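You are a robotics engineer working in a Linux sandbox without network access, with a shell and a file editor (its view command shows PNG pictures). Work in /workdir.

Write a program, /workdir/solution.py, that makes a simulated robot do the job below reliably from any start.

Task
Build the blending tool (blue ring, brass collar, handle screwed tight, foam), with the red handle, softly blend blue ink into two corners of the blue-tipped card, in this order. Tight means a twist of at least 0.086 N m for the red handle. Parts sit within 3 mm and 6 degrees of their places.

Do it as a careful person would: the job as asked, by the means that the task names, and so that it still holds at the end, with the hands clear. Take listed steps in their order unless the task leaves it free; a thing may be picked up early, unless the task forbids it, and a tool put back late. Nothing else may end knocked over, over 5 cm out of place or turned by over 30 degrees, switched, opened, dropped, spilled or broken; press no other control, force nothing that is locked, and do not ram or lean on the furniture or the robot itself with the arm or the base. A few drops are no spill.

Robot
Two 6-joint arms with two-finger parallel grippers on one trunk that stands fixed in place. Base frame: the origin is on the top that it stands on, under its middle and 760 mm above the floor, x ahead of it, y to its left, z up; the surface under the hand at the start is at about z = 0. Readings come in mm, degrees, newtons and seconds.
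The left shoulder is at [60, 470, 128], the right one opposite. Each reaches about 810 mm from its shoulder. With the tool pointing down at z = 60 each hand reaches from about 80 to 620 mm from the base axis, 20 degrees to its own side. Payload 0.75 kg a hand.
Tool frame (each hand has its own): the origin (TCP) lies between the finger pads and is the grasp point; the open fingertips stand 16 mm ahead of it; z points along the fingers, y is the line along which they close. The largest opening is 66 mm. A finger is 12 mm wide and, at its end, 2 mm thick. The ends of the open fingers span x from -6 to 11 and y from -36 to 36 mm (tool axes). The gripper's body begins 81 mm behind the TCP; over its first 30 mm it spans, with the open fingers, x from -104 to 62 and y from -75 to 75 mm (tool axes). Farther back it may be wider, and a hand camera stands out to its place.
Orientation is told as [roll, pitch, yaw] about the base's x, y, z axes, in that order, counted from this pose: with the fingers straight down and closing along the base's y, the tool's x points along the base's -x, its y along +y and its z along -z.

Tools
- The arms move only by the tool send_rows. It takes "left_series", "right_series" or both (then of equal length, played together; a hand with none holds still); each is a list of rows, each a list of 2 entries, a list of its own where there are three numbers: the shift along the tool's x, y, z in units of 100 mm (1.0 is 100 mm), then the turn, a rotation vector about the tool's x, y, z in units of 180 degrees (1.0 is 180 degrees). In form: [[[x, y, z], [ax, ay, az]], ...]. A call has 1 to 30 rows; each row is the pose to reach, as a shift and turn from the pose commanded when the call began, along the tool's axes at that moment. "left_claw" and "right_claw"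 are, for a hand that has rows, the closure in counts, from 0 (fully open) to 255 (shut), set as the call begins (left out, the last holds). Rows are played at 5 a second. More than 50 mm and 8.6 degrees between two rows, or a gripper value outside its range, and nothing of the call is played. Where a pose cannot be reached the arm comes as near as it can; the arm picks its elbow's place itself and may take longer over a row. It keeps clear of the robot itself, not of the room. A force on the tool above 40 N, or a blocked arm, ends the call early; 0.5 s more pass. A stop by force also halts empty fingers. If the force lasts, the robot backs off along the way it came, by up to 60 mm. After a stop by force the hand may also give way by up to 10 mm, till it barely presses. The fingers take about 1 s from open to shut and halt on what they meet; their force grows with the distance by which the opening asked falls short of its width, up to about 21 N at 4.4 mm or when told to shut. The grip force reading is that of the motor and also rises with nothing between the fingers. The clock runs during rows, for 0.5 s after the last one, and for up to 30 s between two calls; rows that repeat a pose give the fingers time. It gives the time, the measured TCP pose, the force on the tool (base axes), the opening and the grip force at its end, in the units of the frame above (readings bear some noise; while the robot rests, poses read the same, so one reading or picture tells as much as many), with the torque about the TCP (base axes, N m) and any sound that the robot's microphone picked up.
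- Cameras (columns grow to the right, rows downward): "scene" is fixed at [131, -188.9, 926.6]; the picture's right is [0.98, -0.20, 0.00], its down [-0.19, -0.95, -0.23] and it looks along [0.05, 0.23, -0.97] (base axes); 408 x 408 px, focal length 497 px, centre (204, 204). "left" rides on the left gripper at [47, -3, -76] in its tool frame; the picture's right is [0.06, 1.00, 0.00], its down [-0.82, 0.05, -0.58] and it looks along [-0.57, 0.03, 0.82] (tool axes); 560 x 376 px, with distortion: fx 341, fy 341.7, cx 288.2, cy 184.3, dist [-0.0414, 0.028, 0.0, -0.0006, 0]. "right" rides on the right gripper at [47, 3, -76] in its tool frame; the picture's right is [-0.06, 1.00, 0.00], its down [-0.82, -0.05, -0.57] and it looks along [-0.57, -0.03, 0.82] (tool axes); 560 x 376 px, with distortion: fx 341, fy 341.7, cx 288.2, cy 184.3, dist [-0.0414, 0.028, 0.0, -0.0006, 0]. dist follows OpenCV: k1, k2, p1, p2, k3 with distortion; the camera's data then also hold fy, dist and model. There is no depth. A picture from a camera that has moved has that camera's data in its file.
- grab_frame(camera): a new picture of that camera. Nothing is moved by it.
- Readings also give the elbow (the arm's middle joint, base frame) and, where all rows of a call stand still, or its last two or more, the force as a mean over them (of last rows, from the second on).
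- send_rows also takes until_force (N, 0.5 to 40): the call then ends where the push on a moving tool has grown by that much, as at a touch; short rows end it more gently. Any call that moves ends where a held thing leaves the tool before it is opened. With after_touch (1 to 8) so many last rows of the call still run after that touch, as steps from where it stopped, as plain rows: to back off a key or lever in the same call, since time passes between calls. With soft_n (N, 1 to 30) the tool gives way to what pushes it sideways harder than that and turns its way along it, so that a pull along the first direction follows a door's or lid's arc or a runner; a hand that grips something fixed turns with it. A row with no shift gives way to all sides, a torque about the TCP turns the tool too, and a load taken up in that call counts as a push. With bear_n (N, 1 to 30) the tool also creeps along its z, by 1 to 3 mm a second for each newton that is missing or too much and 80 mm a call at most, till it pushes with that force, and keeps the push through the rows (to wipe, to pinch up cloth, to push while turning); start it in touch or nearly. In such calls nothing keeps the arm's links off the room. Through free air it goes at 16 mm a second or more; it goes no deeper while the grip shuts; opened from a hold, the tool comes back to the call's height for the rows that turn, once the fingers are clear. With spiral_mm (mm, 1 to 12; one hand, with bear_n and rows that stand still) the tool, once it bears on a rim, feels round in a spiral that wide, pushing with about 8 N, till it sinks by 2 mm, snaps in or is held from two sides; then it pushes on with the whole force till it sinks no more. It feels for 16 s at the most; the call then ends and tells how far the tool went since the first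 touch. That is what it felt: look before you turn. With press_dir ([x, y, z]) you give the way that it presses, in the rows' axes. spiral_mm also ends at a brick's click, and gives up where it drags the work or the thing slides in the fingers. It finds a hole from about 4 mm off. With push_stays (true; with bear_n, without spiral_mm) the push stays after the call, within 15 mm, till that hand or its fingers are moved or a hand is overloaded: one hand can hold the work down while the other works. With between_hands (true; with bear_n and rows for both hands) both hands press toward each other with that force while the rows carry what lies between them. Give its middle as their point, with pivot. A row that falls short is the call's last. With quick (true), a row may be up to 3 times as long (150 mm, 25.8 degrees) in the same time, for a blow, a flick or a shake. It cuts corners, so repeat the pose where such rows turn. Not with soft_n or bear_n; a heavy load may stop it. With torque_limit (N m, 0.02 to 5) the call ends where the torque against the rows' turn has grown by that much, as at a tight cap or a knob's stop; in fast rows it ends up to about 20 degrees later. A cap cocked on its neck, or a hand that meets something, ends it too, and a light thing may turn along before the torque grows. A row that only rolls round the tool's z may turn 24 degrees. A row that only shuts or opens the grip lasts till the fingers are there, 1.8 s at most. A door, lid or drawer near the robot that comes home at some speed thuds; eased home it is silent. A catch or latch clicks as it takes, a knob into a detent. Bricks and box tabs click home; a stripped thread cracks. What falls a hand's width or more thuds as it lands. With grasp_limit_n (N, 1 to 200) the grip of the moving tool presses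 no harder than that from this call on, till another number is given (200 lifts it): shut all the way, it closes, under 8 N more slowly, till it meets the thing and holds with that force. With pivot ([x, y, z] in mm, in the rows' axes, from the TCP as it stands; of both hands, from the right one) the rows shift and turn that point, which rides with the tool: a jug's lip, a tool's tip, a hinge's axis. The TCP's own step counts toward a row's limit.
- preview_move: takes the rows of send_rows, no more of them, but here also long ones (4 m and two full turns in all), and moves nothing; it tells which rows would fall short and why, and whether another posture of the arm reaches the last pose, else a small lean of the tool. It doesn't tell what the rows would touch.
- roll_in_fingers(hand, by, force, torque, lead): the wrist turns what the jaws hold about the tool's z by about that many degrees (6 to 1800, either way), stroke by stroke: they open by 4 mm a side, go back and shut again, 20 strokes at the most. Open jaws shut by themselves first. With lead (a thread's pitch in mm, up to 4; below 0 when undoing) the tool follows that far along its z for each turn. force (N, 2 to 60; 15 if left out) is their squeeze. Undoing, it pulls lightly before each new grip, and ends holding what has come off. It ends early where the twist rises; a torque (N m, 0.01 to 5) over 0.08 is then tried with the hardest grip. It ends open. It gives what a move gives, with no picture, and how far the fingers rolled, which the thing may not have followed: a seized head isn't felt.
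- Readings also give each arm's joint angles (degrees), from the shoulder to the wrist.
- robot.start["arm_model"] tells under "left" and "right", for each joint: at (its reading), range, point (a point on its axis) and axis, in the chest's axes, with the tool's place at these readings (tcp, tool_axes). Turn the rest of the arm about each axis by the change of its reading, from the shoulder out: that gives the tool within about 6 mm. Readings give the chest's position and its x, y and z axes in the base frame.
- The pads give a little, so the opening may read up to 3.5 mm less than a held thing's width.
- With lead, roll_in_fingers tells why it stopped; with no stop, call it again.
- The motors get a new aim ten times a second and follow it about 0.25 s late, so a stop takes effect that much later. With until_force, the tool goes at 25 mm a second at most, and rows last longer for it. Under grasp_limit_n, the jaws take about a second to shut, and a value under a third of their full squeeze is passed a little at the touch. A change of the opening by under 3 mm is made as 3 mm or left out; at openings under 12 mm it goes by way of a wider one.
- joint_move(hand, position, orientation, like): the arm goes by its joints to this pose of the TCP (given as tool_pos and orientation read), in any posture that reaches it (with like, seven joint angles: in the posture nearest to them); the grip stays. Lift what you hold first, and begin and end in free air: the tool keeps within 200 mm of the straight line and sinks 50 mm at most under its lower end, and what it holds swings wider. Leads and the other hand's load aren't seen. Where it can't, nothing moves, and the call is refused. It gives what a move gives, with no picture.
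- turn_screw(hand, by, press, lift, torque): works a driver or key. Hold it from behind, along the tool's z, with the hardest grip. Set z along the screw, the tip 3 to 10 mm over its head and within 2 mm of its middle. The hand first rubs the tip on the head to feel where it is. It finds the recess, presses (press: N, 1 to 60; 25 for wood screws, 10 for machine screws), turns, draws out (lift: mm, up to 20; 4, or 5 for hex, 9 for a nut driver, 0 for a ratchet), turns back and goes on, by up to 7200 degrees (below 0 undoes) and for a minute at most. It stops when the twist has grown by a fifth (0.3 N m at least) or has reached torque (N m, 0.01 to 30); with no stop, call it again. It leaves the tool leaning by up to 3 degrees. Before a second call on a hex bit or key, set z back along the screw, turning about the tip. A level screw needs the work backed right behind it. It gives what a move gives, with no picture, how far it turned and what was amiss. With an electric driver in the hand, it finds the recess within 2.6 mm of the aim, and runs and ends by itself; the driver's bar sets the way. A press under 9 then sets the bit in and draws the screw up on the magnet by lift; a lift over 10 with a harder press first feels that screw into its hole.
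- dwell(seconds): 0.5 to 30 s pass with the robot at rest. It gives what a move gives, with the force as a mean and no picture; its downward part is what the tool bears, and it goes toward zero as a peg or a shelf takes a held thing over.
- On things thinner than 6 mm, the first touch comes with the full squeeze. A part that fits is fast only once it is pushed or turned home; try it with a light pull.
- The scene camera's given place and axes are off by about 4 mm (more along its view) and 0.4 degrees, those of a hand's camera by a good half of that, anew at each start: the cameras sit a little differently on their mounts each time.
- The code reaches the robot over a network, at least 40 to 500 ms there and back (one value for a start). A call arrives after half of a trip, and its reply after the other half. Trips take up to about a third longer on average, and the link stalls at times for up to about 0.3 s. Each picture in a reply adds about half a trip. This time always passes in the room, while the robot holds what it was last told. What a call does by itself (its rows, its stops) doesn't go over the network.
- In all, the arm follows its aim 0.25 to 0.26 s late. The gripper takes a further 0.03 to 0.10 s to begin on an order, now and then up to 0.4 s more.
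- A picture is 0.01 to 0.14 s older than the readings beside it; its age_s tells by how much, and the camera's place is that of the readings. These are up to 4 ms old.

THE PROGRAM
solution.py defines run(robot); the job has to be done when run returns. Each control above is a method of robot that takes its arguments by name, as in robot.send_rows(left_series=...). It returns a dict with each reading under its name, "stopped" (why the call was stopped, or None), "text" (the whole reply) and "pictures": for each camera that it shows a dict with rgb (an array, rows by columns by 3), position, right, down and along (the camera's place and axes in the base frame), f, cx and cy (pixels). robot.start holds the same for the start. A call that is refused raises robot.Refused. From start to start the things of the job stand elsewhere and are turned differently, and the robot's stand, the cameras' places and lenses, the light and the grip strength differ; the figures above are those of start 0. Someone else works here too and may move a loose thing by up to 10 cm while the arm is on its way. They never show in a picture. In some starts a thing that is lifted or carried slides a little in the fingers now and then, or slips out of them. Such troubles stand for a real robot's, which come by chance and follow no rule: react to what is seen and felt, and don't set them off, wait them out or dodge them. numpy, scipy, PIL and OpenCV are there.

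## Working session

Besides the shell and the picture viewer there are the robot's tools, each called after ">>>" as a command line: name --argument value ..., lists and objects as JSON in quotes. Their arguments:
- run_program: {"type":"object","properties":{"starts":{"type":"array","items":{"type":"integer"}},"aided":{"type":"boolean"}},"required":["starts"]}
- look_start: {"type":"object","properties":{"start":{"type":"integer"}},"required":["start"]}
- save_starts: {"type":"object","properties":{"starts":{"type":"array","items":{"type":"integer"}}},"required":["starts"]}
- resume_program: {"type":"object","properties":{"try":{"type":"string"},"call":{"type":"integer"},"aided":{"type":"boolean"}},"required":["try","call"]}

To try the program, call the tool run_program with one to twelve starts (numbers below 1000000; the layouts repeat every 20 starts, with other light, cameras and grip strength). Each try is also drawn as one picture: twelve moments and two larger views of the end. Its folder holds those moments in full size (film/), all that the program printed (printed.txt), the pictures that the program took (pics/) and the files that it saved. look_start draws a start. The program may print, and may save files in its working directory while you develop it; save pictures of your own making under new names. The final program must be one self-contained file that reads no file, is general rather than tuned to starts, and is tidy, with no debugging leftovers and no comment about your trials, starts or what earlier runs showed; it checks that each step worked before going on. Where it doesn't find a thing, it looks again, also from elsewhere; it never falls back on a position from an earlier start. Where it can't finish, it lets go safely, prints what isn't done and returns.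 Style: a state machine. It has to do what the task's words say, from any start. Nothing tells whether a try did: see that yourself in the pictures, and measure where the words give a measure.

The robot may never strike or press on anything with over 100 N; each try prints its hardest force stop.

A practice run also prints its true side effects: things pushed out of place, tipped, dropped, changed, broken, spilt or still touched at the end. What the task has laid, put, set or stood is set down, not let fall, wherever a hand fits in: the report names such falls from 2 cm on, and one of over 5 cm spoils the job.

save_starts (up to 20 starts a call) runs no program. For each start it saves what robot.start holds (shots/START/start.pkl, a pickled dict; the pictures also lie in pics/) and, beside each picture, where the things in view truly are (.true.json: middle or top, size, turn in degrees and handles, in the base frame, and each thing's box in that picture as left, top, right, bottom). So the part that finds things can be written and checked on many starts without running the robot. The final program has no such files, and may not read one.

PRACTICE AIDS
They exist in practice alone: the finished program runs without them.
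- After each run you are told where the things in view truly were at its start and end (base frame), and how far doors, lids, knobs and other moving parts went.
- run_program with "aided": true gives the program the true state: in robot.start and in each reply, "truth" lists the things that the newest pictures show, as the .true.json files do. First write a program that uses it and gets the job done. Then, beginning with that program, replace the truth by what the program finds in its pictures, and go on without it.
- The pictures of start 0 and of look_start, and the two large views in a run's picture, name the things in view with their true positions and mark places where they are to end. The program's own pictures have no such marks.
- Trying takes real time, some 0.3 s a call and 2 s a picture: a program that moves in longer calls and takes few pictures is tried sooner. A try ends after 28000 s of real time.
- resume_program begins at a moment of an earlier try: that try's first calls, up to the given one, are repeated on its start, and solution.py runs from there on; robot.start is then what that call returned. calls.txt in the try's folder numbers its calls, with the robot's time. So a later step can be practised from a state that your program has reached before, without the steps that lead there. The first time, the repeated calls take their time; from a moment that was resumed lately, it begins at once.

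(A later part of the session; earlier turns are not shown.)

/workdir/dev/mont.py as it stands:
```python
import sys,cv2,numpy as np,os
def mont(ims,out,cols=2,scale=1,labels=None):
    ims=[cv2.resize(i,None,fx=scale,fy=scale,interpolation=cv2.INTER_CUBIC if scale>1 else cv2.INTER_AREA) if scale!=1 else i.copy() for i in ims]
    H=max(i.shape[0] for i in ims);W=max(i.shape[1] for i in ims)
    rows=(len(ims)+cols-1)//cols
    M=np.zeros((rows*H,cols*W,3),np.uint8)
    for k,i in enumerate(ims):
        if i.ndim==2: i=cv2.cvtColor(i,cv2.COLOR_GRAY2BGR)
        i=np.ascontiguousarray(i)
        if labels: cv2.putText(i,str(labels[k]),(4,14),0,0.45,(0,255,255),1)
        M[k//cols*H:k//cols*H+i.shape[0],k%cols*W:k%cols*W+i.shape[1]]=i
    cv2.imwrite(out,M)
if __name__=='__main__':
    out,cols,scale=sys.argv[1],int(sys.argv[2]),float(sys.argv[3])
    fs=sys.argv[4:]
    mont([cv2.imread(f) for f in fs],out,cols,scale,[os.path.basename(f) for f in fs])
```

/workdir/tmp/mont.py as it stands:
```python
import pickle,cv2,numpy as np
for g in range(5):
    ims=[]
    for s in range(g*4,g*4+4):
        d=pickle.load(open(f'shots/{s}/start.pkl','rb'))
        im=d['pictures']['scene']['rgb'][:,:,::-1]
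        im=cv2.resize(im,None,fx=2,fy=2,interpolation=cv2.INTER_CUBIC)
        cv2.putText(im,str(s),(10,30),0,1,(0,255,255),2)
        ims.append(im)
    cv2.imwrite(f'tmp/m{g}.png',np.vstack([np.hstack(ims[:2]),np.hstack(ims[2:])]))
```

```bash
cd /workdir; cat runs/049_start56/trace.txt | grep -v '^grip\|^rub\|^homing\|^examine' | sed -E 's/ring\[.*ndle/ndle/' | cut -c1-150
```

```text
== CALIBRATE call 0 t0 p0 head[176,-42,22]t0y-136 ndle[262,-66,9]t89y-84 disc[241,-128,12]t180y-83
right [1 1 1 1 1 1 1 1 1 1 1 1] [ 0.    0.58  0.09 -2.7   0.87 -2.66]
left [1 1 1 1 1 1 1 1 1 1 1] [-0.    0.26 -0.02  1.36  0.32 -1.52]
== SURVEY call 53 t115 p23 head[176,-42,22]t0y-136 ndle[262,-66,9]t89y-84 disc[241,-128,12]t180y-83
{'wooden head': ([173.53, -45.67,  -0.  ]), 'blue ring': ([ 335.06, -125.33,   -0.  ]), 'brass collar': ([ 235.26, -218.92,    8.24]), 'red handle': (
== INSPECT call 53 t115 p23 head[176,-42,22]t0y-136 ndle[262,-66,9]t89y-84 disc[241,-128,12]t180y-83
== RING call 58 t135 p25 head[176,-42,22]t0y-136 ndle[262,-66,9]t89y-84 disc[241,-128,12]t180y-83
grasp blue ring right (([ 336.45, -122.88,   17.5 ]), ([ 0.,  0., -1.]), 39.0)
last look blue ring [-0.21  0.19 -0.  ] 0.96 #2
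at 0.55 [-0.02  0.71  0.95]
width 23.80
stud [-0.11  0.1   0.  ] 0.85 #4
over 0.46 [ 0.36  0.08 -0.42]
height 43.12 [ 0.06  0.06 -0.  ]
stud [0.19 0.08 0.  ] 0.85 #6
over 0.60 [ 0.35 -0.25 -0.99]
height 42.39 [-0.38 -0.07  0.  ]
stud [-0.24 -0.69 -0.  ] 0.85 #8
over 0.14 [ 0.69 -0.06 -1.21]
height 43.13 [ 0.97 -0.12 -0.  ]
stud [ 0.07 -0.04  0.  ] 0.80 #10
over 0.17 [-1.37  0.13 -2.44]
height 38.56 [ 0.44 -0.12 -0.01]
seat [1.66 1.59 0.06]
== INSPECT call 135 t232 p32 head[177,-42,22]t0y-136 ndle[262,-66,9]t89y-84 disc[241,-128,12]t180y-83
== COLLAR call 140 t239 p34 head[177,-42,22]t0y-136 ndle[262,-66,9]t89y-84 disc[241,-128,12]t180y-83
grasp brass collar right (([ 235.37, -221.89,   20.52]), ([ 0.,  0., -1.]), 33.0)
last look brass collar [-0.36  0.01 -0.  ] 0.80 #13
at 0.17 [-0.05 -0.05  0.29]
width 17.80
put brass collar -1.82 [ 346.51 -163.76   17.26] [-0.66  0.38 -0.65] tilt 40.47
sunk True [-1.04  1.31 -0.83]
grasp brass collar right (([ 340.36, -156.99,   17.5 ]), ([ 0.,  0., -1.]), 33.0)
last look brass collar [-0.42  0.1   0.  ] 0.84 #15
at 1.29 [-0.19 -1.57 -1.42]
width 17.40
stud [-0.34 -0.01 -0.  ] 0.78 #17
over 0.46 [ 0.09  0.17 -1.76]
height 43.06 [0.   0.21 0.  ]
stud [0.54 0.29 0.  ] 0.77 #19
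over 0.23 [-0.01 -0.17 -0.91]
height 36.59 [ 1.37 -0.07  0.  ]
seat [ 0.57  2.37 -0.36]
== INSPECT call 205 t335 p42 head[178,-42,22]t0y-136 ndle[262,-66,9]t89y-84 disc[241,-128,12]t180y-83
== STAND call 210 t343 p44 head[178,-42,22]t0y-136 ndle[262,-66,9]t89y-84 disc[241,-128,12]t180y-83
grasp red handle right (([236.79, -69.89,  15.87]), ([ 0.5 , -0.  , -0.87]), 34)
last look red handle [ 0.9  -0.21 -0.  ] 0.93 #22
at 0.99 [ 0.37 -1.04 -0.42]
width 17.10
put red handle -0.19 [259.25 -21.27  50.21] [-0.06  0.74 -0.67] tilt 0.00
sunk True [ 0.67  1.78 -0.42]
grasp red handle right (([261.15, -22.74,  19.  ]), ([ 0.,  0., -1.]), 34)
last look red handle [-0.18 -0.6  -0.01] 0.85 #25
at 0.72 [ 0.05 -0.49  1.11]
width 16.40
stud [ 0.12 -0.11 -0.  ] 0.72 #27
over 0.19 [ 0.27 -0.05 -2.53]
height 42.05 [ 0.33 -0.11 -0.  ]
stud [-0.06 -0.34 -0.  ] 0.76 #29
over 0.36 [-0.01 -0.37 -0.82]
height 41.94 [-0.54  0.09  0.  ]
stud [-0.16 -0.62 -0.  ] 0.79 #31
over 0.23 [0.82 0.22 0.6 ]
height 42.00 [ 1.11  0.01 -0.  ]
stud [0.11 0.07 0.  ] 0.79 #33
over 0.30 [-0.66 -0.19 -2.52]
height 41.75 [-1.59 -0.22  0.01]
stud [-0.02 -0.1   0.  ] 0.79 #35
over 0.17 [ 0.24  0.77 -0.62]
height 41.94 [-0.4   0.93  0.  ]
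stud [-0.17  0.05  0.  ] 0.80 #37
over 0.20 [ 0.03 -0.9  -0.03]
height 37.50 [-0.88 -0.72  0.01]
== SCREW call 335 t519 p57 head[178,-44,22]t0y-136 ndle[178,-44,67]t0y54 disc[241,-128,12]t180y-83
turned 0.89 [175.41 -45.95  36.2 ] 16.10
last look red handle [ 1.99 -0.16 -0.01] 0.75 #38
at 0.35 [ 0.19 -0.47 -1.47]
width 15.90
turned 1.78 [177.25 -46.3   35.78] 15.90
last look red handle [ 1.5  -1.2  -0.01] 0.67 #39
at 0.21 [ 0.01 -0.31 -0.66]
width 16.20
turned 2.67 [179.27 -47.12  35.85] 16.20
last look red handle [ 1.41 -1.11 -0.01] 0.68 #40
at 0.56 [-0.29  0.58  0.74]
width 16.40
turned 3.56 [181.2  -46.62  34.87] 16.30
last look red handle [ 1.25 -0.88 -0.  ] 0.72 #41
at 0.72 [ 0.67 -0.24  0.4 ]
width 16.50
turned 3.95 [183.37 -47.91  35.  ] 16.50
== TIGHTEN call 396 t616 p61 head[186,-45,22]t0y-179 ndle[186,-45,63]t0y73 disc[241,-128,12]t180y-83
grasp tool right (([182.92, -49.19,  54.  ]), ([ 0.,  0., -1.]), 34)
last look tool [ 0.11  0.03 -0.01] 0.74 #43
at 0.51 [-0.09 -0.34  0.95]
width 16.20
stayed 0.27
[-0.02  0.03  0.06  0.01  0.01  0.01 -0.03  0.05  0.03  0.03  0.03 -0.01  0.07 -0.05  0.07]
head seen [1.06 0.16 2.96] [ 1.   -0.01  0.01] 0.68 #45
head held [ 0.49 -0.62  0.21] 29.40
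[0.09 0.03 0.02 0.03 0.03 0.11 0.04 0.05 0.11 0.09 0.17 0.17 0.13 0.21 0.13]
twist 0.15 13.50 29.40
put tool -0.04 [241.08 -38.42  69.07] [-0.02  0.   -1.  ] tilt 0.00
sunk True [-1.22  0.42  0.61]
== INSPECT call 470 t718 p69 head[240,-35,22]t0y104 ndle[240,-35,63]t0y-71 disc[241,-128,12]t180y-83
== FOAM call 475 t725 p71 head[240,-35,22]t0y104 ndle[240,-35,63]t0y-71 disc[241,-128,12]t180y-83
grasp tool right (([238.62, -38.82,  54.  ]), ([ 0.,  0., -1.]), 34)
last look tool [-0.23 -0.03 -0.01] 0.68 #49
at 0.45 [ 0.35 -0.21  0.95]
width 16.30
foam seen [ 0.28 -0.07  0.  ] 0.82 #51
over foam 0.65 [-0.37  0.53  1.93]
foam touch True [-0.62  0.16  0.85]
put tool with the foam -0.02 [280.8    1.37  59.49] [-0.02 -0.02 -1.  ] tilt 0.00
sunk True [-0.46 -0.17  0.76]
== INSPECT call 507 t779 p75 head[282,3,28]t1y104 ndle[283,3,69]t1y-71 disc[282,3,3]t180y-77
== HAND_OVER call 512 t787 p77 head[282,3,28]t1y104 ndle[283,3,69]t1y-71 disc[282,3,3]t180y-77
grasp tool with the foam left (([280.27,  -2.14,  59.6 ]), ([ 0.,  0., -1.]), 34)
last look tool with the foam [-0.13  0.36  0.01] 0.58 #53
at 0.45 [ 0.49 -0.03  0.72]
width 16.30
!! Trouble with passing the tool to the left hand: the tool has slid in the fingers
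put tool with the foam -0.01 [280.83   0.44  72.7 ] [-0. -0. -1.] tilt 0.00
sunk True [-0.44 -1.85 -3.61]
== INSPECT call 547 t843 p79 head[282,2,28]t1y106 ndle[283,3,69]t1y-69 disc[282,3,3]t180y-75
== HAND_OVER call 552 t855 p81 head[282,2,28]t1y106 ndle[283,3,69]t1y-69 disc[282,3,3]t180y-75
grasp tool with the foam left (([280.72,  -2.61,  59.6 ]), ([ 0.,  0., -1.]), 34)
last look tool with the foam [-0.16  0.21  0.01] 0.60 #56
at 0.23 [-0.14 -0.23  0.54]
width 16.30
== INK call 564 t883 p83 head[282,3,45]t1y106 ndle[282,2,87]t1y-69 disc[282,3,21]t179y-75
watch open ink pad [197.48 308.66   5.  ] 112.24 1.00 #60
touch [ 2.13 -0.97 -1.03]
touch [-2.   -2.78 -1.29]
touch [ 0.22 -0.19 -1.21]
== BLEND call 597 t932 p85 head[202,308,85]t3y120 ndle[200,310,126]t3y-55 disc[203,308,60]t177y-61
corners [(-0.0, ([217.59, 118.81,   0.5 ])), (-0.0, ([358.25, 225.55,   0.5 ])), (-0.0, ([218.56, 226.81,   0.5 ]))]
watch blue-tipped card [288.24 172.73   0.5 ] 179.18 1.00 #63
tint 2 0.00 [0.0, -0.0] 0
touch [ 0.52 -0.09 -0.89]
brush 1.50 0.04 9
== BLEND call 630 t1000 p87 head[344,231,59]t1y133 ndle[343,231,100]t1y-42 disc[344,231,34]t179y-48
watch blue-tipped card [291.74 176.03   0.5 ] 179.92 1.00 #66
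tint 2 0.19 [0.19, 0.18] 1
touch [-0.36 -0.22 -0.18]
brush 1.50 0.02 11
== BLEND call 665 t1076 p89 head[341,223,61]t1y134 ndle[341,223,102]t1y-40 disc[341,223,36]t179y-47
watch blue-tipped card [299.79 183.46   0.5 ] 181.62 1.00 #69
tint 2 0.50 [0.5, 0.36] 2
== INK call 669 t1084 p91 head[373,304,100]t1y142 ndle[373,304,142]t1y-32 disc[373,305,75]t179y-39
watch open ink pad [197.52 308.62   5.  ] 112.30 1.00 #72
touch [-0.61  0.21  0.23]
touch [ 1.19 -2.    0.24]
touch [-0.2  -0.3  -0.16]
== BLEND call 700 t1130 p93 head[200,308,85]t2y123 ndle[199,310,126]t2y-51 disc[202,308,60]t177y-58
watch blue-tipped card [299.76 183.39   0.5 ] 181.79 1.00 #75
tint 3 0.02 [0.02, 0.0] 0
touch [-0.1   0.78  0.01]
brush 0.90 0.03 12
== BLEND call 736 t1211 p95 head[259,230,60]t1y118 ndle[258,231,102]t1y-56 disc[260,230,35]t178y-63
watch blue-tipped card [315.42 190.73   0.5 ] 178.64 1.00 #78
tint 3 0.27 [0.27, 0.26] 1
touch [-0.14  0.45  0.01]
brush 0.90 0.02 7
== BLEND call 763 t1268 p97 head[251,251,61]t1y123 ndle[251,251,102]t1y-51 disc[252,251,36]t178y-58
watch blue-tipped card [316.09 191.47   0.5 ] 179.55 1.00 #81
tint 3 0.36 [0.36, 0.36] 2
touch [ 0.28  0.1  -0.02]
brush 0.90 0.01 4
== BLEND call 785 t1312 p99 head[246,245,63]t2y123 ndle[245,246,104]t2y-51 disc[247,245,38]t178y-58
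watch blue-tipped card [314.65 191.17   0.5 ] 177.99 0.97 #84
tint 3 0.44 [0.43, 0.44] 3
== PUT_AWAY call 789 t1320 p101 head[301,318,100]t1y143 ndle[302,318,142]t1y-31 disc[301,319,75]t179y-38
put tool with the foam -0.02 [282.13  -1.5   57.26] [ 0. -0. -1.] tilt 0.00
sunk True [-0.79 -1.   -0.12]
== INSPECT call 800 t1342 p101 head[282,3,28]t1y114 ndle[283,3,69]t1y-60 disc[283,3,3]t180y-67
!! The job is done.
== end call 807
```

View /workdir/runs/049_start56/film.png

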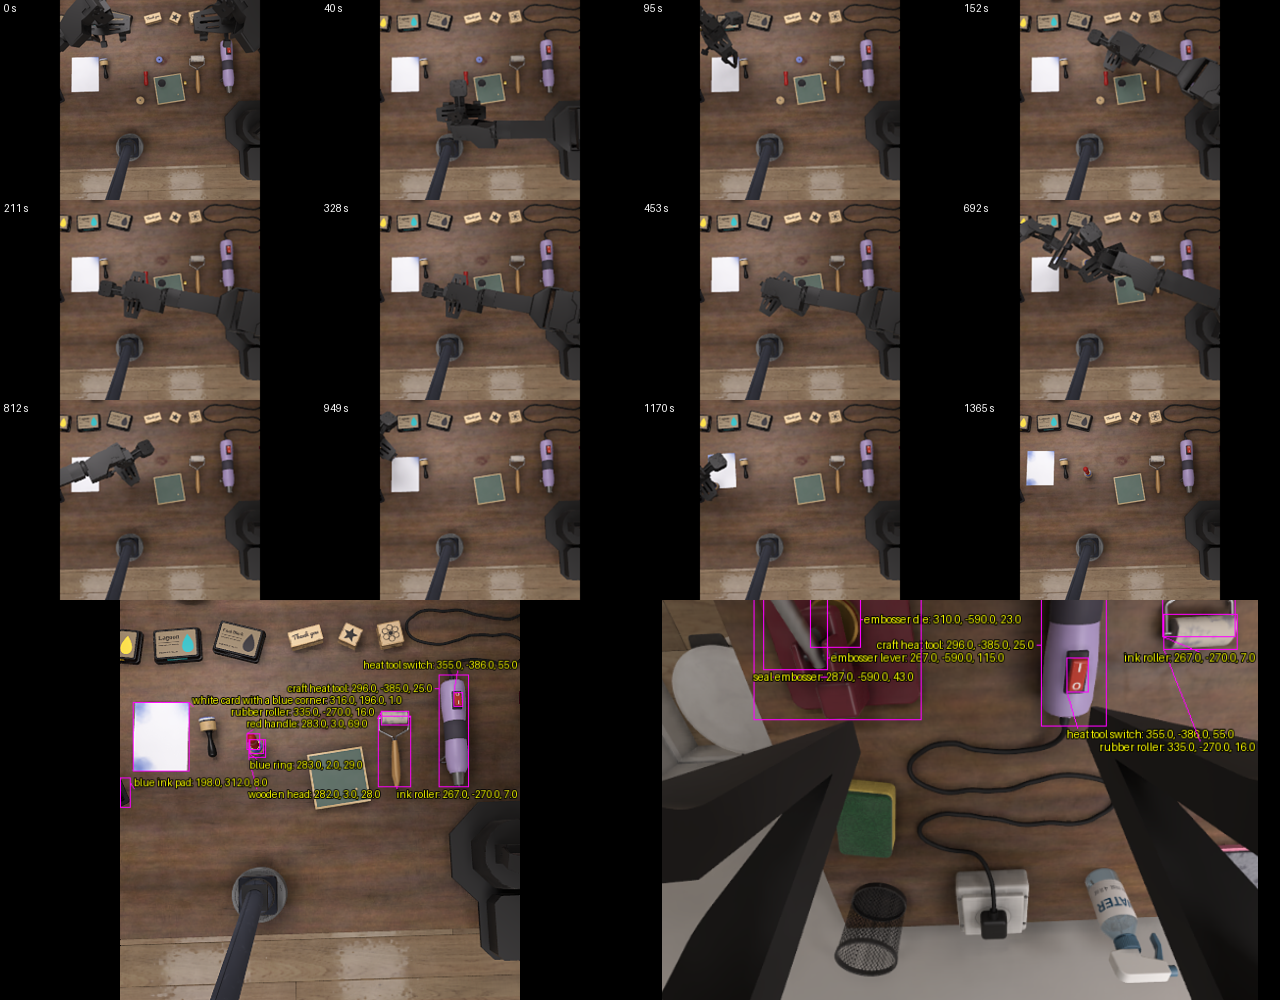

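```bash
cd /workdir && cat runs/049_start51/trace.txt | grep -v '^rub\|^homing\|^examine' | sed -E 's/ring\[.*ndle/ndle/; s/^grip ([a-z]+ [a-z]+) .*\(\(\[([^]]*)\]\), \(\[([^]]*)\]\), ([0-9.]+)\) ([0-9.]+) (#[0-9]+)/grip free \2 | \3 \4 \6/; s/  +/ /g; s/ disc.*//' | awk '/^grip free|^stud|^over /{printf "%s ; ",$0; next}{print}' | cut -c1-220 | sed -n '5,400p'
```

```text
{'wooden head': ([365.95, -37.66, 0. ]), 'blue ring': ([ 194.85, -127.47, 6.58]), 'brass collar': ([ 265.39, -160.62, 5.3 ]), 'red handle': ([262.47, 32.34, 8.71]), 'foam': ([280.18, -74.47, 9. ])}
== INSPECT call 53 t131 p23 head[367,-35,22]t0y-168 ndle[281,11,9]t89y125
== RING call 58 t153 p25 head[367,-35,22]t0y-168 ndle[281,11,9]t89y125
grasp blue ring right (([ 188.09, -127.25, 23.08]), ([ 0.54, 0.01, -0.84]), 39.0)
last look blue ring [0.32 0.27 0.02] 0.83 #2
at 0.57 [ 0.44 -0.12 0.82]
width 22.90
grip free 4.83, 1.14, 19.34 | 0.01, -0. , -1. 0.89 #3 ; stud [ 0.02 0.15 -0. ] 0.83 #4 ; over 0.38 [-0.4 -0.17 -1.27] ; height 37.79 [ 0.82 -1.19 -0. ]
seat [0.37 1.52 1.49]
== INSPECT call 88 t208 p29 head[368,-34,22]t0y-168 ndle[281,11,9]t89y125
== COLLAR call 93 t216 p31 head[368,-34,22]t0y-168 ndle[281,11,9]t89y125
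grasp brass collar right (([ 264.78, -167.98, 21.42]), ([ 0.03, 0.58, -0.81]), 33.0)
last look brass collar [-0.07 -0.14 0.01] 0.82 #7
at 1.59 [0.97 0.95 0.62]
width 17.60
grip free 5.18, 1.22, 16.33 | 0.01, -0.01, -1. 0.88 #8 ; stud [ 0.02 -0.32 0. ] 0.76 #9 ; over 0.28 [-0.42 0.16 -1.72] ; height 38.13 [ 0.65 -1.94 -0. ]
seat [ 0.92 0.53 -1.88]
== INSPECT call 123 t272 p35 head[368,-33,22]t0y-168 ndle[281,11,9]t89y125
== STAND call 128 t281 p37 head[368,-33,22]t0y-168 ndle[281,11,9]t89y125
grasp red handle right (([291.79, -8.22, 16.48]), ([-0.25, 0.34, -0.91]), 34)
last look red handle [-0.26 0.16 0. ] 0.92 #12
at 0.38 [-0.18 -0.33 -0.06]
width 16.90
grip free 39.42, 0.79, 31.05 | -0.83, 0.01, -0.56 0.88 #13 ; put red handle -0.15 [296.66 18.75 50.06] [ 0.83 0.01 -0.56] tilt 0.00
sunk True [ 0.17 0.17 -1.54]
grasp red handle right (([299.53, 21.24, 19. ]), ([ 0., 0., -1.]), 34)
last look red handle [-0.06 -0.26 -0. ] 0.90 #15
at 0.57 [-0.01 -0.81 -1.45]
width 16.50
grip free 0.79, 1.12, 17.03 | 0.02, -0. , -1. 0.85 #16 ; stud [ 0.22 -0.36 -0. ] 0.79 #17 ; over 0.89 [ 1.09 -0.04 -1.69] ; height 43.00 [0.87 0.13 0.01]
grip free 0.83, 1.1 , 16.92 | 0.02, -0. , -1. 0.83 #18 ; stud [-0.35 -0.23 0. ] 0.80 #19 ; over 0.35 [ 0.86 -0.51 -4.02] ; height 43.50 [-0.18 -0.79 -0. ]
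grip free 0.81, 1.09, 17.03 | 0.01, -0. , -1. 0.81 #20 ; stud [-0.12 0. 0. ] 0.79 #21 ; over 0.84 [ 1.96 0.17 -3.74] ; height 43.32 [ 1.08 -0.3 0. ]
grip free 0.89, 1.17, 16.84 | 0.02, -0. , -1. 0.83 #22 ; stud [-0.13 0.13 -0. ] 0.81 #23 ; over 1.00 [ 0.7 -0.71 -4.27] ; height 43.38 [-0.83 0.66 -0. ]
grip free 0.81, 1.16, 17.08 | 0.01, -0. , -1. 0.84 #24 ; stud [ 0.05 0.24 -0. ] 0.78 #25 ; over 0.61 [-0.23 0.75 -2.35] ; height 43.44 [ 1.1 -0.4 0.02]
grip free 0.82, 1.09, 17.01 | 0.01, 0. , -1. 0.84 #26 ; stud [-0.43 -0.27 -0. ] 0.84 #27 ; over 0.17 [ 0.37 -0.75 -2.19] ; height 43.49 [-0.17 -0.25 -0. ]
grip free 0.86, 1.11, 16.91 | 0.02, -0. , -1. 0.85 #28 ; stud [ 0. -0.09 -0. ] 0.84 #29 ; over 0.63 [ 2.17 0.35 -2.66] ; height 43.50 [ 1.91 -0.04 0.01]
grip free 0.88, 1.12, 16.8 | 0.02, 0. , -1. 0.84 #30 ; stud [ 0.07 0.1 -0. ] 0.83 #31 ; over 0.50 [-0.59 -0.09 -6.19] ; height 44.46 [-0.64 -0.7 0.02]
!! Trouble with standing the handle up: the red handle does not go over the stud
put red handle -0.70 [318.42 20.39 18.28] [ 0.01 0.01 -1. ] tilt 0.00
sunk True [-0.05 1.33 -0.82]
== INSPECT call 306 t577 p52 head[368,-33,22]t0y-168 ndle[320,26,28]t0y-30
== STAND call 311 t587 p54 head[368,-33,22]t0y-168 ndle[320,26,28]t0y-30
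grasp red handle right (([319.59, 23. , 19. ]), ([ 0., 0., -1.]), 34)
last look red handle [ 0.12 -0.05 -0. ] 0.90 #34
at 0.16 [ 0.01 -0.22 -1.6 ]
width 16.10
grip free 0.04, 1.05, 17.03 | 0.01, 0. , -1. 0.83 #35 ; stud [ 0.26 0.17 -0. ] 0.82 #36 ; over 0.13 [ 0.49 -0.19 -3. ] ; height 43.01 [0.17 0.57 0. ]
grip free 0.05, 1.06, 16.84 | 0.01, 0.01, -1. 0.84 #37 ; stud [-0.62 -0.18 -0. ] 0.83 #38 ; over 0.14 [ 0.38 -0.43 -3.96] ; height 43.14 [ 0.44 -0. 0. ]
grip free 0.14, 1.05, 16.55 | 0.02, 0.01, -1. 0.86 #39 ; stud [ 0.06 -0.43 0. ] 0.83 #40 ; over 0.47 [ 0.71 0.37 -0.74] ; height 42.34 [1.05 0.57 0. ]
grip free 0.11, 1.05, 16.61 | 0.01, 0.01, -1. 0.84 #41 ; stud [-0.56 1.89 -0. ] 0.82 #42 ; over 0.25 [-0.53 0.01 -2.65] ; height 43.04 [-0.54 -0.32 0. ]
grip free 0.12, 1.08, 16.72 | 0.01, 0. , -1. 0.84 #43 ; stud [0.07 0.11 0. ] 0.83 #44 ; over 0.37 [ 0.6 0.68 -2.21] ; height 45.21 [0.92 0.57 0.01]
grip free -0.03, 1.06, 17. | 0.01, 0. , -1. 0.84 #45 ; stud [ 0.04 0.27 -0. ] 0.84 #46 ; over 0.72 [ 0.21 -1.64 -6.97] ; height 42.83 [ 0.7 -0.9 0. ]
grip free 0.17, 1.07, 16.58 | 0.01, 0. , -1. 0.85 #47 ; stud [0.01 0.62 0. ] 0.82 #48 ; over 0.41 [ 1.29 -0.26 -0.1 ] ; height 43.01 [ 1.78 -0.45 -0. ]
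grip free 0.05, 1.06, 16.75 | 0.01, 0. , -1. 0.83 #49 ; stud [ 0.42 0.15 -0. ] 0.82 #50 ; over 0.65 [-1.62 0.27 -2.84] ; height 42.94 [-1.36 -0.52 -0. ]
!! Trouble with standing the handle up: the red handle does not go over the stud
put red handle -0.98 [319.3 20.87 16.9 ] [ 0.01 0. -1. ] tilt 0.00
sunk True [ 1.22 0.18 -0.67]
== INSPECT call 467 t835 p65 head[368,-31,22]t0y-168 ndle[322,23,28]t0y-150
== STAND call 472 t845 p67 head[368,-31,22]t0y-168 ndle[322,23,28]t0y-150
grasp red handle right (([321.39, 20.66, 19. ]), ([ 0., 0., -1.]), 34)
last look red handle [ 0.11 0.14 -0. ] 0.91 #53
at 0.73 [0.47 0.62 0.3 ]
width 16.50
grip free 0.6 , 1.13, 16.47 | 0.02, 0. , -1. 0.85 #54 ; stud [ 0.08 0.07 -0. ] 0.82 #55 ; over 0.37 [ 0.34 0.22 -0.85] ; height 42.91 [0.31 0.04 0. ]
grip free 0.42, 1.04, 16.95 | 0.01, 0. , -1. 0.84 #56 ; stud [ 0. 0.03 -0. ] 0.84 #57 ; over 0.05 [ 0.28 -0.22 -2.6 ] ; height 42.91 [-0.37 -0.02 -0. ]
grip free 0.64, 1.15, 18.12 | 0.01, -0. , -1. 0.83 #58 ; stud [ 0.05 0.34 -0. ] 0.83 #59 ; over 0.35 [ 1.42 -0.12 -2.28] ; height 43.29 [1.31 0.04 0. ]
grip free 0.49, 1.09, 18.41 | 0.01, 0. , -1. 0.85 #60 ; stud [-0.24 -0.39 0. ] 0.84 #61 ; over 0.68 [-0.17 -0.81 -2.42] ; height 43.13 [-1.2 0.27 -0. ]
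grip free 0.52, 1.07, 18.31 | 0.01, 0. , -1. 0.84 #62 ; stud [0.06 0.16 0. ] 0.84 #63 ; over 0.25 [ 0.53 0.6 -2.44] ; height 43.04 [0.53 0.43 0. ]
grip free 0.45, 1.14, 18.49 | 0.01, 0. , -1. 0.85 #64 ; stud [-0. 0.17 0. ] 0.83 #65 ; over 1.00 [-0.63 -0.31 -1.63] ; height 43.02 [ 0.18 -1.13 0. ]
grip free 0.51, 1.1 , 18.41 | 0.01, 0. , -1. 0.84 #66 ; stud [ 0.59 0.56 -0. ] 0.83 #67 ; over 0.42 [ 1.72 0.14 -2.53] ; height 43.21 [1.81 0.24 0. ]
grip free 0.49, 1.08, 18.33 | 0.01, 0. , -1. 0.84 #68 ; stud [-0.06 0.04 0. ] 0.83 #69 ; over 0.43 [-1.63 -0.19 -3.19] ; height 42.99 [-1.14 -0.37 0. ]
!! Trouble with standing the handle up: the red handle does not go over the stud
put red handle -0.08 [399.37 -98.9 18.37] [ 0.01 -0. -1. ] tilt 0.00
sunk True [0.87 1.2 0.15]
== INSPECT call 617 t1072 p78 head[368,-30,22]t0y-168 ndle[402,-94,28]t0y70
== STAND call 622 t1081 p80 head[368,-30,22]t0y-168 ndle[402,-94,28]t0y70
grasp red handle right (([398.87, -96.63, 19. ]), ([ 0., 0., -1.]), 34)
last look red handle [ 0.34 -0. -0. ] 0.88 #72
at 0.36 [-0.34 -0.37 -0.68]
width 16.20
grip free 2.4 , 1.12, 17.31 | 0.01, -0. , -1. 0.82 #73 ; stud [ 0.33 -0.29 -0. ] 0.82 #74 ; over 1.76 [ 2.04 -0.05 -2.65] ; height 46.61 [ 0.59 0.82 -0. ]
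grip free 2.41, 1.17, 17.41 | 0., -0., -1. 0.83 #75 ; stud [-0.14 0.21 -0. ] 0.81 #76 ; over 0.23 [ 0.46 -0.37 -2.3 ] ; height 44.73 [ 0.54 -0.63 0. ]
grip free 2.37, 1.16, 18.82 | 0.01, -0. , -1. 0.84 #77 ; stud [-0.43 -0.44 0. ] 0.82 #78 ; over 0.26 [ 0.69 -0.22 -0.83] ; height 43.33 [ 0.92 -0.68 0. ]
grip free 2.4 , 1.14, 18.81 | 0.01, -0. , -1. 0.8 #79 ; stud [0.06 0.2 0. ] 0.84 #80 ; over 0.35 [-0.49 -0.26 -0.35] ; height 43.25 [-0.96 -0.15 -0. ]
grip free 2.3 , 1.17, 19.05 | 0., -0., -1. 0.83 #81 ; stud [-0.37 -0.49 0. ] 0.83 #82 ; over 0.30 [ 0.54 0.66 -2.68] ; height 38.56 [-0.35 1.98 -0. ]
== SCREW call 703 t1208 p88 head[366,-31,22]t1y-168 ndle[366,-30,66]t1y88
turned 0.83 [366.37 -31.99 37.47] 16.20
last look red handle [-1.24 1.11 0. ] 0.79 #83
at 0.12 [0.15 0.1 0.54]
width 16.20
turned 1.72 [365.52 -28.55 36.25] 16.20
last look red handle [0.15 0.14 0. ] 0.75 #84
at 0.55 [ 0.38 0.33 -0.39]
width 16.30
turned 2.61 [364.86 -27.03 35.69] 16.30
last look red handle [-0.44 0.09 0. ] 0.73 #85
at 1.13 [-0.44 1.05 0.29]
width 16.50
turned 3.50 [363.56 -24.99 34.98] 16.50
last look red handle [-0.99 1.31 0. ] 0.73 #86
at 0.78 [-0.15 -0.77 -0.08]
width 16.50
turned 3.95 [362.37 -24.32 35.03] 16.50
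== TIGHTEN call 766 t1326 p92 head[365,-19,22]t0y105 ndle[365,-19,63]t0y108
grasp tool right (([364.72, -21.69, 54. ]), ([ 0., 0., -1.]), 34)
last look tool [-0.15 -0.22 -0. ] 0.74 #88
at 0.82 [ 0.74 0.3 -0.17]
width 16.10
stayed 0.34
grip tool [ 1.2 0. 51.51] [ 0. -0. -1.] (([ 0.69, 1.06, 51.78]), ([ 0., -0., -1.]), 0.66) (([ 0.61, 1.06, 51.91]), ([ 0., -0., -1.]), 0.67) (([ 0.31, 1.16, 50.55]), ([ 0.03, -0. , -1. ]), 0.68) 16.10 #89
[ 0.03 0.02 -0.01 0.01 -0.05 0.07 -0. 0.07 0.07 -0.04 0.06 -0.03 0.03 0.01 -0.02]
head seen [ 1.12 0.48 -1.86] [ 1. -0.01 0.02] 0.57 #90
head held [-0.05 0.18 1.18] 29.50
[ 0.1 -0.01 -0.01 0.02 0.01 0.04 -0.03 0.01 -0.03 0.01 -0.04 0.02 0. -0.01 0.01]
twist 0.00 15.90 29.50
[0.09 0.01 0.06 0.06 0.16 0.13 0.1 0.12 0.17 0.25 0.18 0.23]
twist 0.18 16.20 29.50
grip tool [ 0.69 1.06 51.78] [ 0. -0. -1.] (([ 3.82, 1.14, 51.29]), ([ 0., -0., -1.]), 0.61) (([ 3.77, 1.14, 51.45]), ([ 0., -0., -1.]), 0.61) (([ 4.01, 1.07, 52.09]), ([-0.01, 0. , -1. ]), 0.63) 16.20 #91
put tool -0.10 [282.79 22.49 52.12] [ 0. 0.01 -1. ] tilt 0.00
sunk True [0.93 2.18 0. ]
== INSPECT call 859 t1477 p100 head[284,26,22]t0y-105 ndle[284,26,63]t0y136
== FOAM call 864 t1486 p102 head[284,26,22]t0y-105 ndle[284,26,63]t0y136
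grasp tool right (([282.7 , 24.69, 54. ]), ([ 0., 0., -1.]), 34)
last look tool [-0.29 -0.37 -0. ] 0.70 #94
at 1.18 [-0.17 -1.49 -2.47]
width 15.90
grip tool [-0.56 0. 51.27] [ 0.01 -0. -1. ] (([ 0.23, 1.03, 51.6 ]), ([ 0.01, 0. , -1. ]), 0.65) (([ 0.15, 1.05, 51.74]), ([ 0.01, 0. , -1. ]), 0.66) (([-0.07, 1.09, 51.37]), ([ 0.02, -0. , -1. ]), 0.65) 15.90 #95
foam seen [-0.02 -0.07 -0. ] 0.75 #96
over foam 0.52 [-0.05 -0.07 1.79] ; foam touch True [0.79 0.5 0.01]
put tool with the foam -0.00 [281.19 19.65 57.33] [-0. -0. -1.] tilt 0.00
sunk True [-0.32 1.06 -0.25]
== INSPECT call 898 t1554 p106 head[291,19,28]t0y-109 ndle[291,19,69]t0y132
== HAND_OVER call 903 t1563 p108 head[291,19,28]t0y-109 ndle[291,19,69]t0y132
grasp tool with the foam left (([290.01, 16.39, 59.6 ]), ([ 0., 0., -1.]), 34)
last look tool with the foam [-0.49 -0.07 -0.01] 0.73 #98
at 1.39 [-1.38 0.26 -0.29]
width 16.50
grip free -1.79, -0.13, 59.89 | 0. , 0.02, -1. 0.57 #99 ; == INK call 914 t1592 p110 head[292,19,42]t1y-109 ndle[292,19,83]t1y132
grip free -1.6 , -0.18, 58.96 | 0.01, 0.02, -1. 0.64 #100 ; grip free -1.37, 0.07, 58.5 | 0.01, 0.02, -1. 0.61 #101 ; watch open ink pad [269.46 356.87 5. ] 122.95 1.00 #102
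touch [-0.5 -0.98 0.03]
touch [ 2.88 -1.83 -0.09]
touch [-0.51 -0.59 -0.81]
== BLEND call 946 t1650 p112 head[270,356,85]t3y-78 ndle[269,357,127]t3y163
corners [(-0.0, ([218.38, 171.21, 0.5 ])), (-0.0, ([358.66, 278.45, 0.5 ])), (-0.0, ([218.97, 279.21, 0.5 ]))]
grip free -1.12, 0.38, 58.14 | 0.01, 0.01, -1. 0.6 #103 ; grip free -1.42, 0.1 , 58.71 | 0. , 0.02, -1. 0.57 #104 ; watch blue-tipped card [288.64 225.28 0.5 ] 179.20 1.00 #105
tint 2 0.01 [0.01, 0.0] 0
touch [-1.06 -0.01 -0.76]
brush 1.50 0.04 9
== BLEND call 979 t1728 p114 head[343,283,63]t2y-84 ndle[341,283,104]t2y157
grip free -1.54, 0.99, 57.75 | 0.02, -0. , -1. 0.6 #106 ; grip free -2.22, 0.68, 57.54 | 0.03, 0. , -1. 0.6 #107 ; watch blue-tipped card [283.77 222.22 0.5 ] 178.58 1.00 #108
tint 2 0.16 [0.16, 0.16] 1
touch [-1.37 0.38 -0.56]
brush 1.50 0.02 12
== BLEND call 1016 t1822 p116 head[360,256,63]t2y-93 ndle[358,257,104]t2y149
grip free -2.55, 1. , 56.78 | 0.04, -0. , -1. 0.59 #109 ; grip free -3.16, 0.82, 56.86 | 0.05, 0. , -1. 0.61 #110 ; watch blue-tipped card [284.32 224.38 0.5 ] 178.51 1.00 #111
tint 2 0.29 [0.29, 0.29] 2
== INK call 1020 t1831 p118 head[366,347,101]t2y-89 ndle[365,348,143]t2y153
grip free -3.14, 0.7 , 57.03 | 0.05, 0. , -1. 0.67 #112 ; grip free -3.03, 0.66, 56.18 | 0.05, 0. , -1. 0.63 #113 ; watch open ink pad [269.58 356.88 5. ] 123.08 1.00 #114
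touch [-0.71 -0.88 -0.18]
touch [ 0.29 -0.81 -0.19]
touch [ 0.49 0.19 -0.19]
== BLEND call 1050 t1885 p120 head[273,358,85]t2y-88 ndle[272,358,126]t2y153
grip free -2.9 , 0.8 , 56.26 | 0.05, 0. , -1. 0.6 #115 ; grip free -3.24, 0.61, 56.72 | 0.05, 0.01, -1. 0.6 #116 ; watch blue-tipped card [284.36 224.46 0.5 ] 178.47 1.00 #117
tint 2 0.29 [0.29, 0.29] 0
touch [-0.8 0.48 -1.11]
brush 2.10 0.01 10
== BLEND call 1084 t1968 p122 head[362,276,60]t1y-94 ndle[361,276,102]t1y147
grip free -2.88, 1.03, 56.36 | 0.05, -0. , -1. 0.61 #118 ; grip free -3.14, 0.82, 56.4 | 0.05, 0. , -1. 0.61 #119 ; watch blue-tipped card [280.91 220.94 0.5 ] 177.40 0.94 #120
tint 2 0.52 [0.52, 0.51] 1
== INK call 1088 t1978 p124 head[368,348,100]t2y-91 ndle[367,348,141]t2y151
grip free -3.12, 0.74, 56.76 | 0.05, 0. , -1. 0.66 #121 ; grip free -2.99, 0.66, 55.84 | 0.05, 0.01, -1. 0.62 #122 ; watch open ink pad [270.21 356.73 5. ] 123.19 1.00 #123
touch [0.13 0.05 0. ]
touch [ 0.93 -0.84 0.07]
touch [ 0.13 0.55 -0.06]
== BLEND call 1118 t2031 p126 head[274,358,84]t2y-89 ndle[273,359,126]t2y152
ABORT
```

```bash
cd /workdir && grep '^rub' runs/049_start56/trace.txt | paste - - | sed -n '1,32p' | sed -E 's/  +/ /g'
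```

```text
rub [ 1.45 -0.68 7.02]	rub end [-0.58 -1.38 9.41]
rub [-1.45 -2.4 7.69]	rub end [-1.25 -2.71 8.7 ]
rub [ 0.7 -1.71 6.37]	rub end [ 2.3 -2.14 10.57]
rub [ 2.18 -0.08 7.31]	rub end [0.89 0.51 9.91]
rub [-0.12 -0.31 6.3 ]	rub end [ 0.86 -1.54 10.09]
rub [ 0.58 -1.18 5.89]	rub end [ 0.99 -0.8 7.49]
rub [ 1.44 -0.3 4.98]	rub end [ 2.42 -2.33 11.75]
rub [ 0.64 -0.48 6.67]	rub end [ 1.14 -0.18 7.56]
rub [ 1.22 -1.86 6.86]	rub end [ 1.13 -1.76 7.06]
rub [ 0.58 -1.48 5.58]	rub end [ 1.36 -2.91 10.87]
rub [ 0.6 -1.98 5.13]	rub end [ 0.8 -1.3 9.72]
rub [ 0.73 -0.71 6.07]	rub end [ 0.61 -2.82 9.16]
rub [ 1.53 -0.74 4.68]	rub end [ 1.83 -0.96 9.76]
rub [ 0.88 -1.93 8.58]	rub end [ 1.37 -3.14 10.96]
rub [-1.48 -1.77 5.82]	rub end [-0.67 -1.19 7.82]
rub [1.15 0.77 6.76]	rub end [1.85 0.26 9.16]
rub [ 0.85 -0.77 5.05]	rub end [ 1.93 -0.42 10.84]
rub [ 1.87 -0.66 5.11]	rub end [ 0.97 -0.47 9.6 ]
rub [ 0.53 -0.77 5.92]	rub end [ 1.81 -0.88 9.99]
rub [ 1.51 -0.86 6.42]	rub end [ 1.51 -1.07 9.32]
rub [ 1.11 -1.94 7.14]	rub end [ 2.3 -3.47 12.02]
rub [ 0.94 -0.78 6.41]	rub end [ 1.64 -1. 9.41]
rub [ 0.68 -2.44 6.26]	rub end [ 0.37 -3.54 10.34]
rub [ 0.41 -1.3 7.83]	rub end [ 2.01 -2.72 11.31]
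rub [ 0.37 -0.01 5.12]	rub end [ 2.06 -0.22 9.78]
rub [ 2.28 -1.48 5.35]	rub end [ 3.28 -1.02 10.63]
rub [-0.24 -1.41 6.48]	rub end [-0.36 -2.3 9.65]
rub [ 0.92 -1.85 5.71]	rub end [ 3.4 -3.38 12.38]
rub [0.52 0.03 5.07]	rub end [ 1.12 -1.79 10.04]
rub [ 0.53 -2.11 6.05]	rub end [ 1.02 -1.47 8.96]
rub [ 1.25 -1.65 6.35]	rub end [ 1.66 -1.86 8.74]
rub [ 0.2 -1.47 6.19]	rub end [ 3.39 -3.1 11.07]
```

```bash
cd /workdir && ls runs/049_start51 | head -50 | tr '\n' ' '; ls runs/049_start51/pics | sed -n '120,132p' | tr '\n' ' '; cat dev/v.py dev/viz.py; grep -v '^grip\|^homing' runs/047_start45/trace.txt | grep -A12 '##' | cut -c1-170 | head -30
```

```text
calls.txt ck1016.pkl ck1020.pkl ck1050.pkl ck1084.pkl ck1088.pkl ck123.pkl ck128.pkl ck306.pkl ck311.pkl ck467.pkl ck472.pkl ck53.pkl ck58.pkl ck617.pkl ck622.pkl ck703.pkl ck766.pkl ck859.pkl ck864.pkl ck88.pkl ck898.pkl ck903.pkl ck914.pkl ck93.pkl ck946.pkl ck979.pkl film film.png log.pkl moves.pkl pics printed.txt solution.py trace.txt 193_right.png 196_right.json 196_right.png 206_right.json 206_right.png 221_right.json 221_right.png 236_right.json 236_right.png 251_right.json 251_right.png 267_right.json 267_right.png # usage: python dev/v.py run idx[,idx..] [size]
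import sys; sys.path.insert(0,'/workdir/dev')
from s import *
import glob
run=glob.glob(f'/workdir/runs/{sys.argv[1]}*')[0]
L=load(run+'/log.pkl'); size=float(sys.argv[3]) if len(sys.argv)>3 else 0
ims=[];lab=[]
for k in map(int,sys.argv[2].split(',')):
    line,(shots,part,fit)=L[k]
    for s in (shots if isinstance(shots,list) else [shots]):
        if isinstance(part,Slab):
            im=np.ascontiguousarray(s.rgb[:,:,::-1]); cv2.polylines(im,[s.project(fit.at(CORNERS*part.half)).astype(np.int32)],True,(0,255,0),1); ims.append(im)
        elif size<0: ims.append(np.ascontiguousarray(s.rgb[:,:,::-1]))
        else: ims.append(overlay(s,[(part.shape,fit)],size or max(45,part.shape.height*1.3),5))
        lab.append(f'#{k}')
mont(ims,'/workdir/tmp/v.png',min(len(ims),4 if ims[0].shape[1]<400 else 2),1,lab)
from mont import mont
def overlay(shot,items,size=45,z=4,sil=False):
    c=shot.project(items[0][1].at(items[0][0].height/2)); r=size*shot.scale(items[0][1].foot)/2; S=z*60
    k=S/(2*r); M=np.array([[k,0,S/2-k*c[0]],[0,k,S/2-k*c[1]]])
    im=cv2.warpAffine(np.ascontiguousarray(shot.rgb[:,:,::-1]),M,(S,S),flags=cv2.INTER_CUBIC)
    for shape,fit in items:
        for u in shot.project(shape.contour(fit,shot.p,sil)[0]):
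            v=M@np.r_[u,1]; cv2.circle(im,(int(round(v[0])),int(round(v[1]))),1,(0,255,0),-1)
    return im
def replay(run,ncal=8):
    import pickle
    L=pickle.load(open(f'runs/{run}/log.pkl','rb'))
    class Rb: start=L[0][2]
    arms=[Arm(Rb,'left'),Arm(Rb,'right')]; A=dict(left=arms[0],right=arms[1]); V={'left':[],'right':[]}; T={}; cal=None
    for n,kw,o in L:
        for t in o.get('truth',[]): T.setdefault(t['name'],t)
        if 'left_tool_pos' in o:
            for a in arms:a.read(o)
        if n=='start': continue
        for c,p in o.get('pictures',{}).items():
            if c=='scene': cal=cal or Calibration(arms,p)
            else: v=View(p,A[c],A[c].q.copy()); v.width=A[c].width; V[c].append(v)
    return L,A,V,T,cal
def scatter(x,y,c=None,title='',S=340):
    im=np.full((S,S,3),255,np.uint8); x0,x1,y0,y1=x.min(),x.max(),y.min(),y.max(); f=lambda a,b:(int(10+(a-x0)/(x1-x0)*(S-20)),int(S-10-(b-y0)/(y1-y0)*(S-30)))
    cv2.line(im,f(x0,0),f(x1,0),(200,200,200)); cv2.line(im,f(0,y0),f(0,y1),(200,200,200))
    for k in range(len(x)): cv2.circle(im,f(x[k],y[k]),2,(0,0,0) if c is None else c[k],-1)
    cv2.putText(im,'%s x%.2f..%.2f y%.2f..%.2f'%(title,x0,x1,y0,y1),(4,12),0,.42,(0,0,0)); return im
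## plain (0, 0) over [ 0.22 -0.49 -2.53]
stud [-0.31  0.05  0.  ] 0.59 true [242.0, -51.0, 22.0] 0 [243.0, -49.0, 74.0] 1 #10
over2 [ 2.29 -0.31 -2.36]
rest [-1.28  0.21  4.91]
stud [0.21 0.03 0.  ] 0.57 true [242.0, -51.0, 22.0] 1 [242.0, -50.0, 66.0] 1 #12
in contact [ 0.38 -0.22  4.75]
stud [0.15 0.51 0.  ] 0.28 true [242.0, -50.0, 51.0] 0 [241.0, -50.0, 96.0] 0 #14
ABORT
```

```bash
cd /workdir && python dev/v.py 049_start51 3,4,16,17,54,55,81,82 60 && ls runs/049_start51/pics | grep -c true; ls runs/049_start51/pics | grep -c .
```

```text
0
258
```

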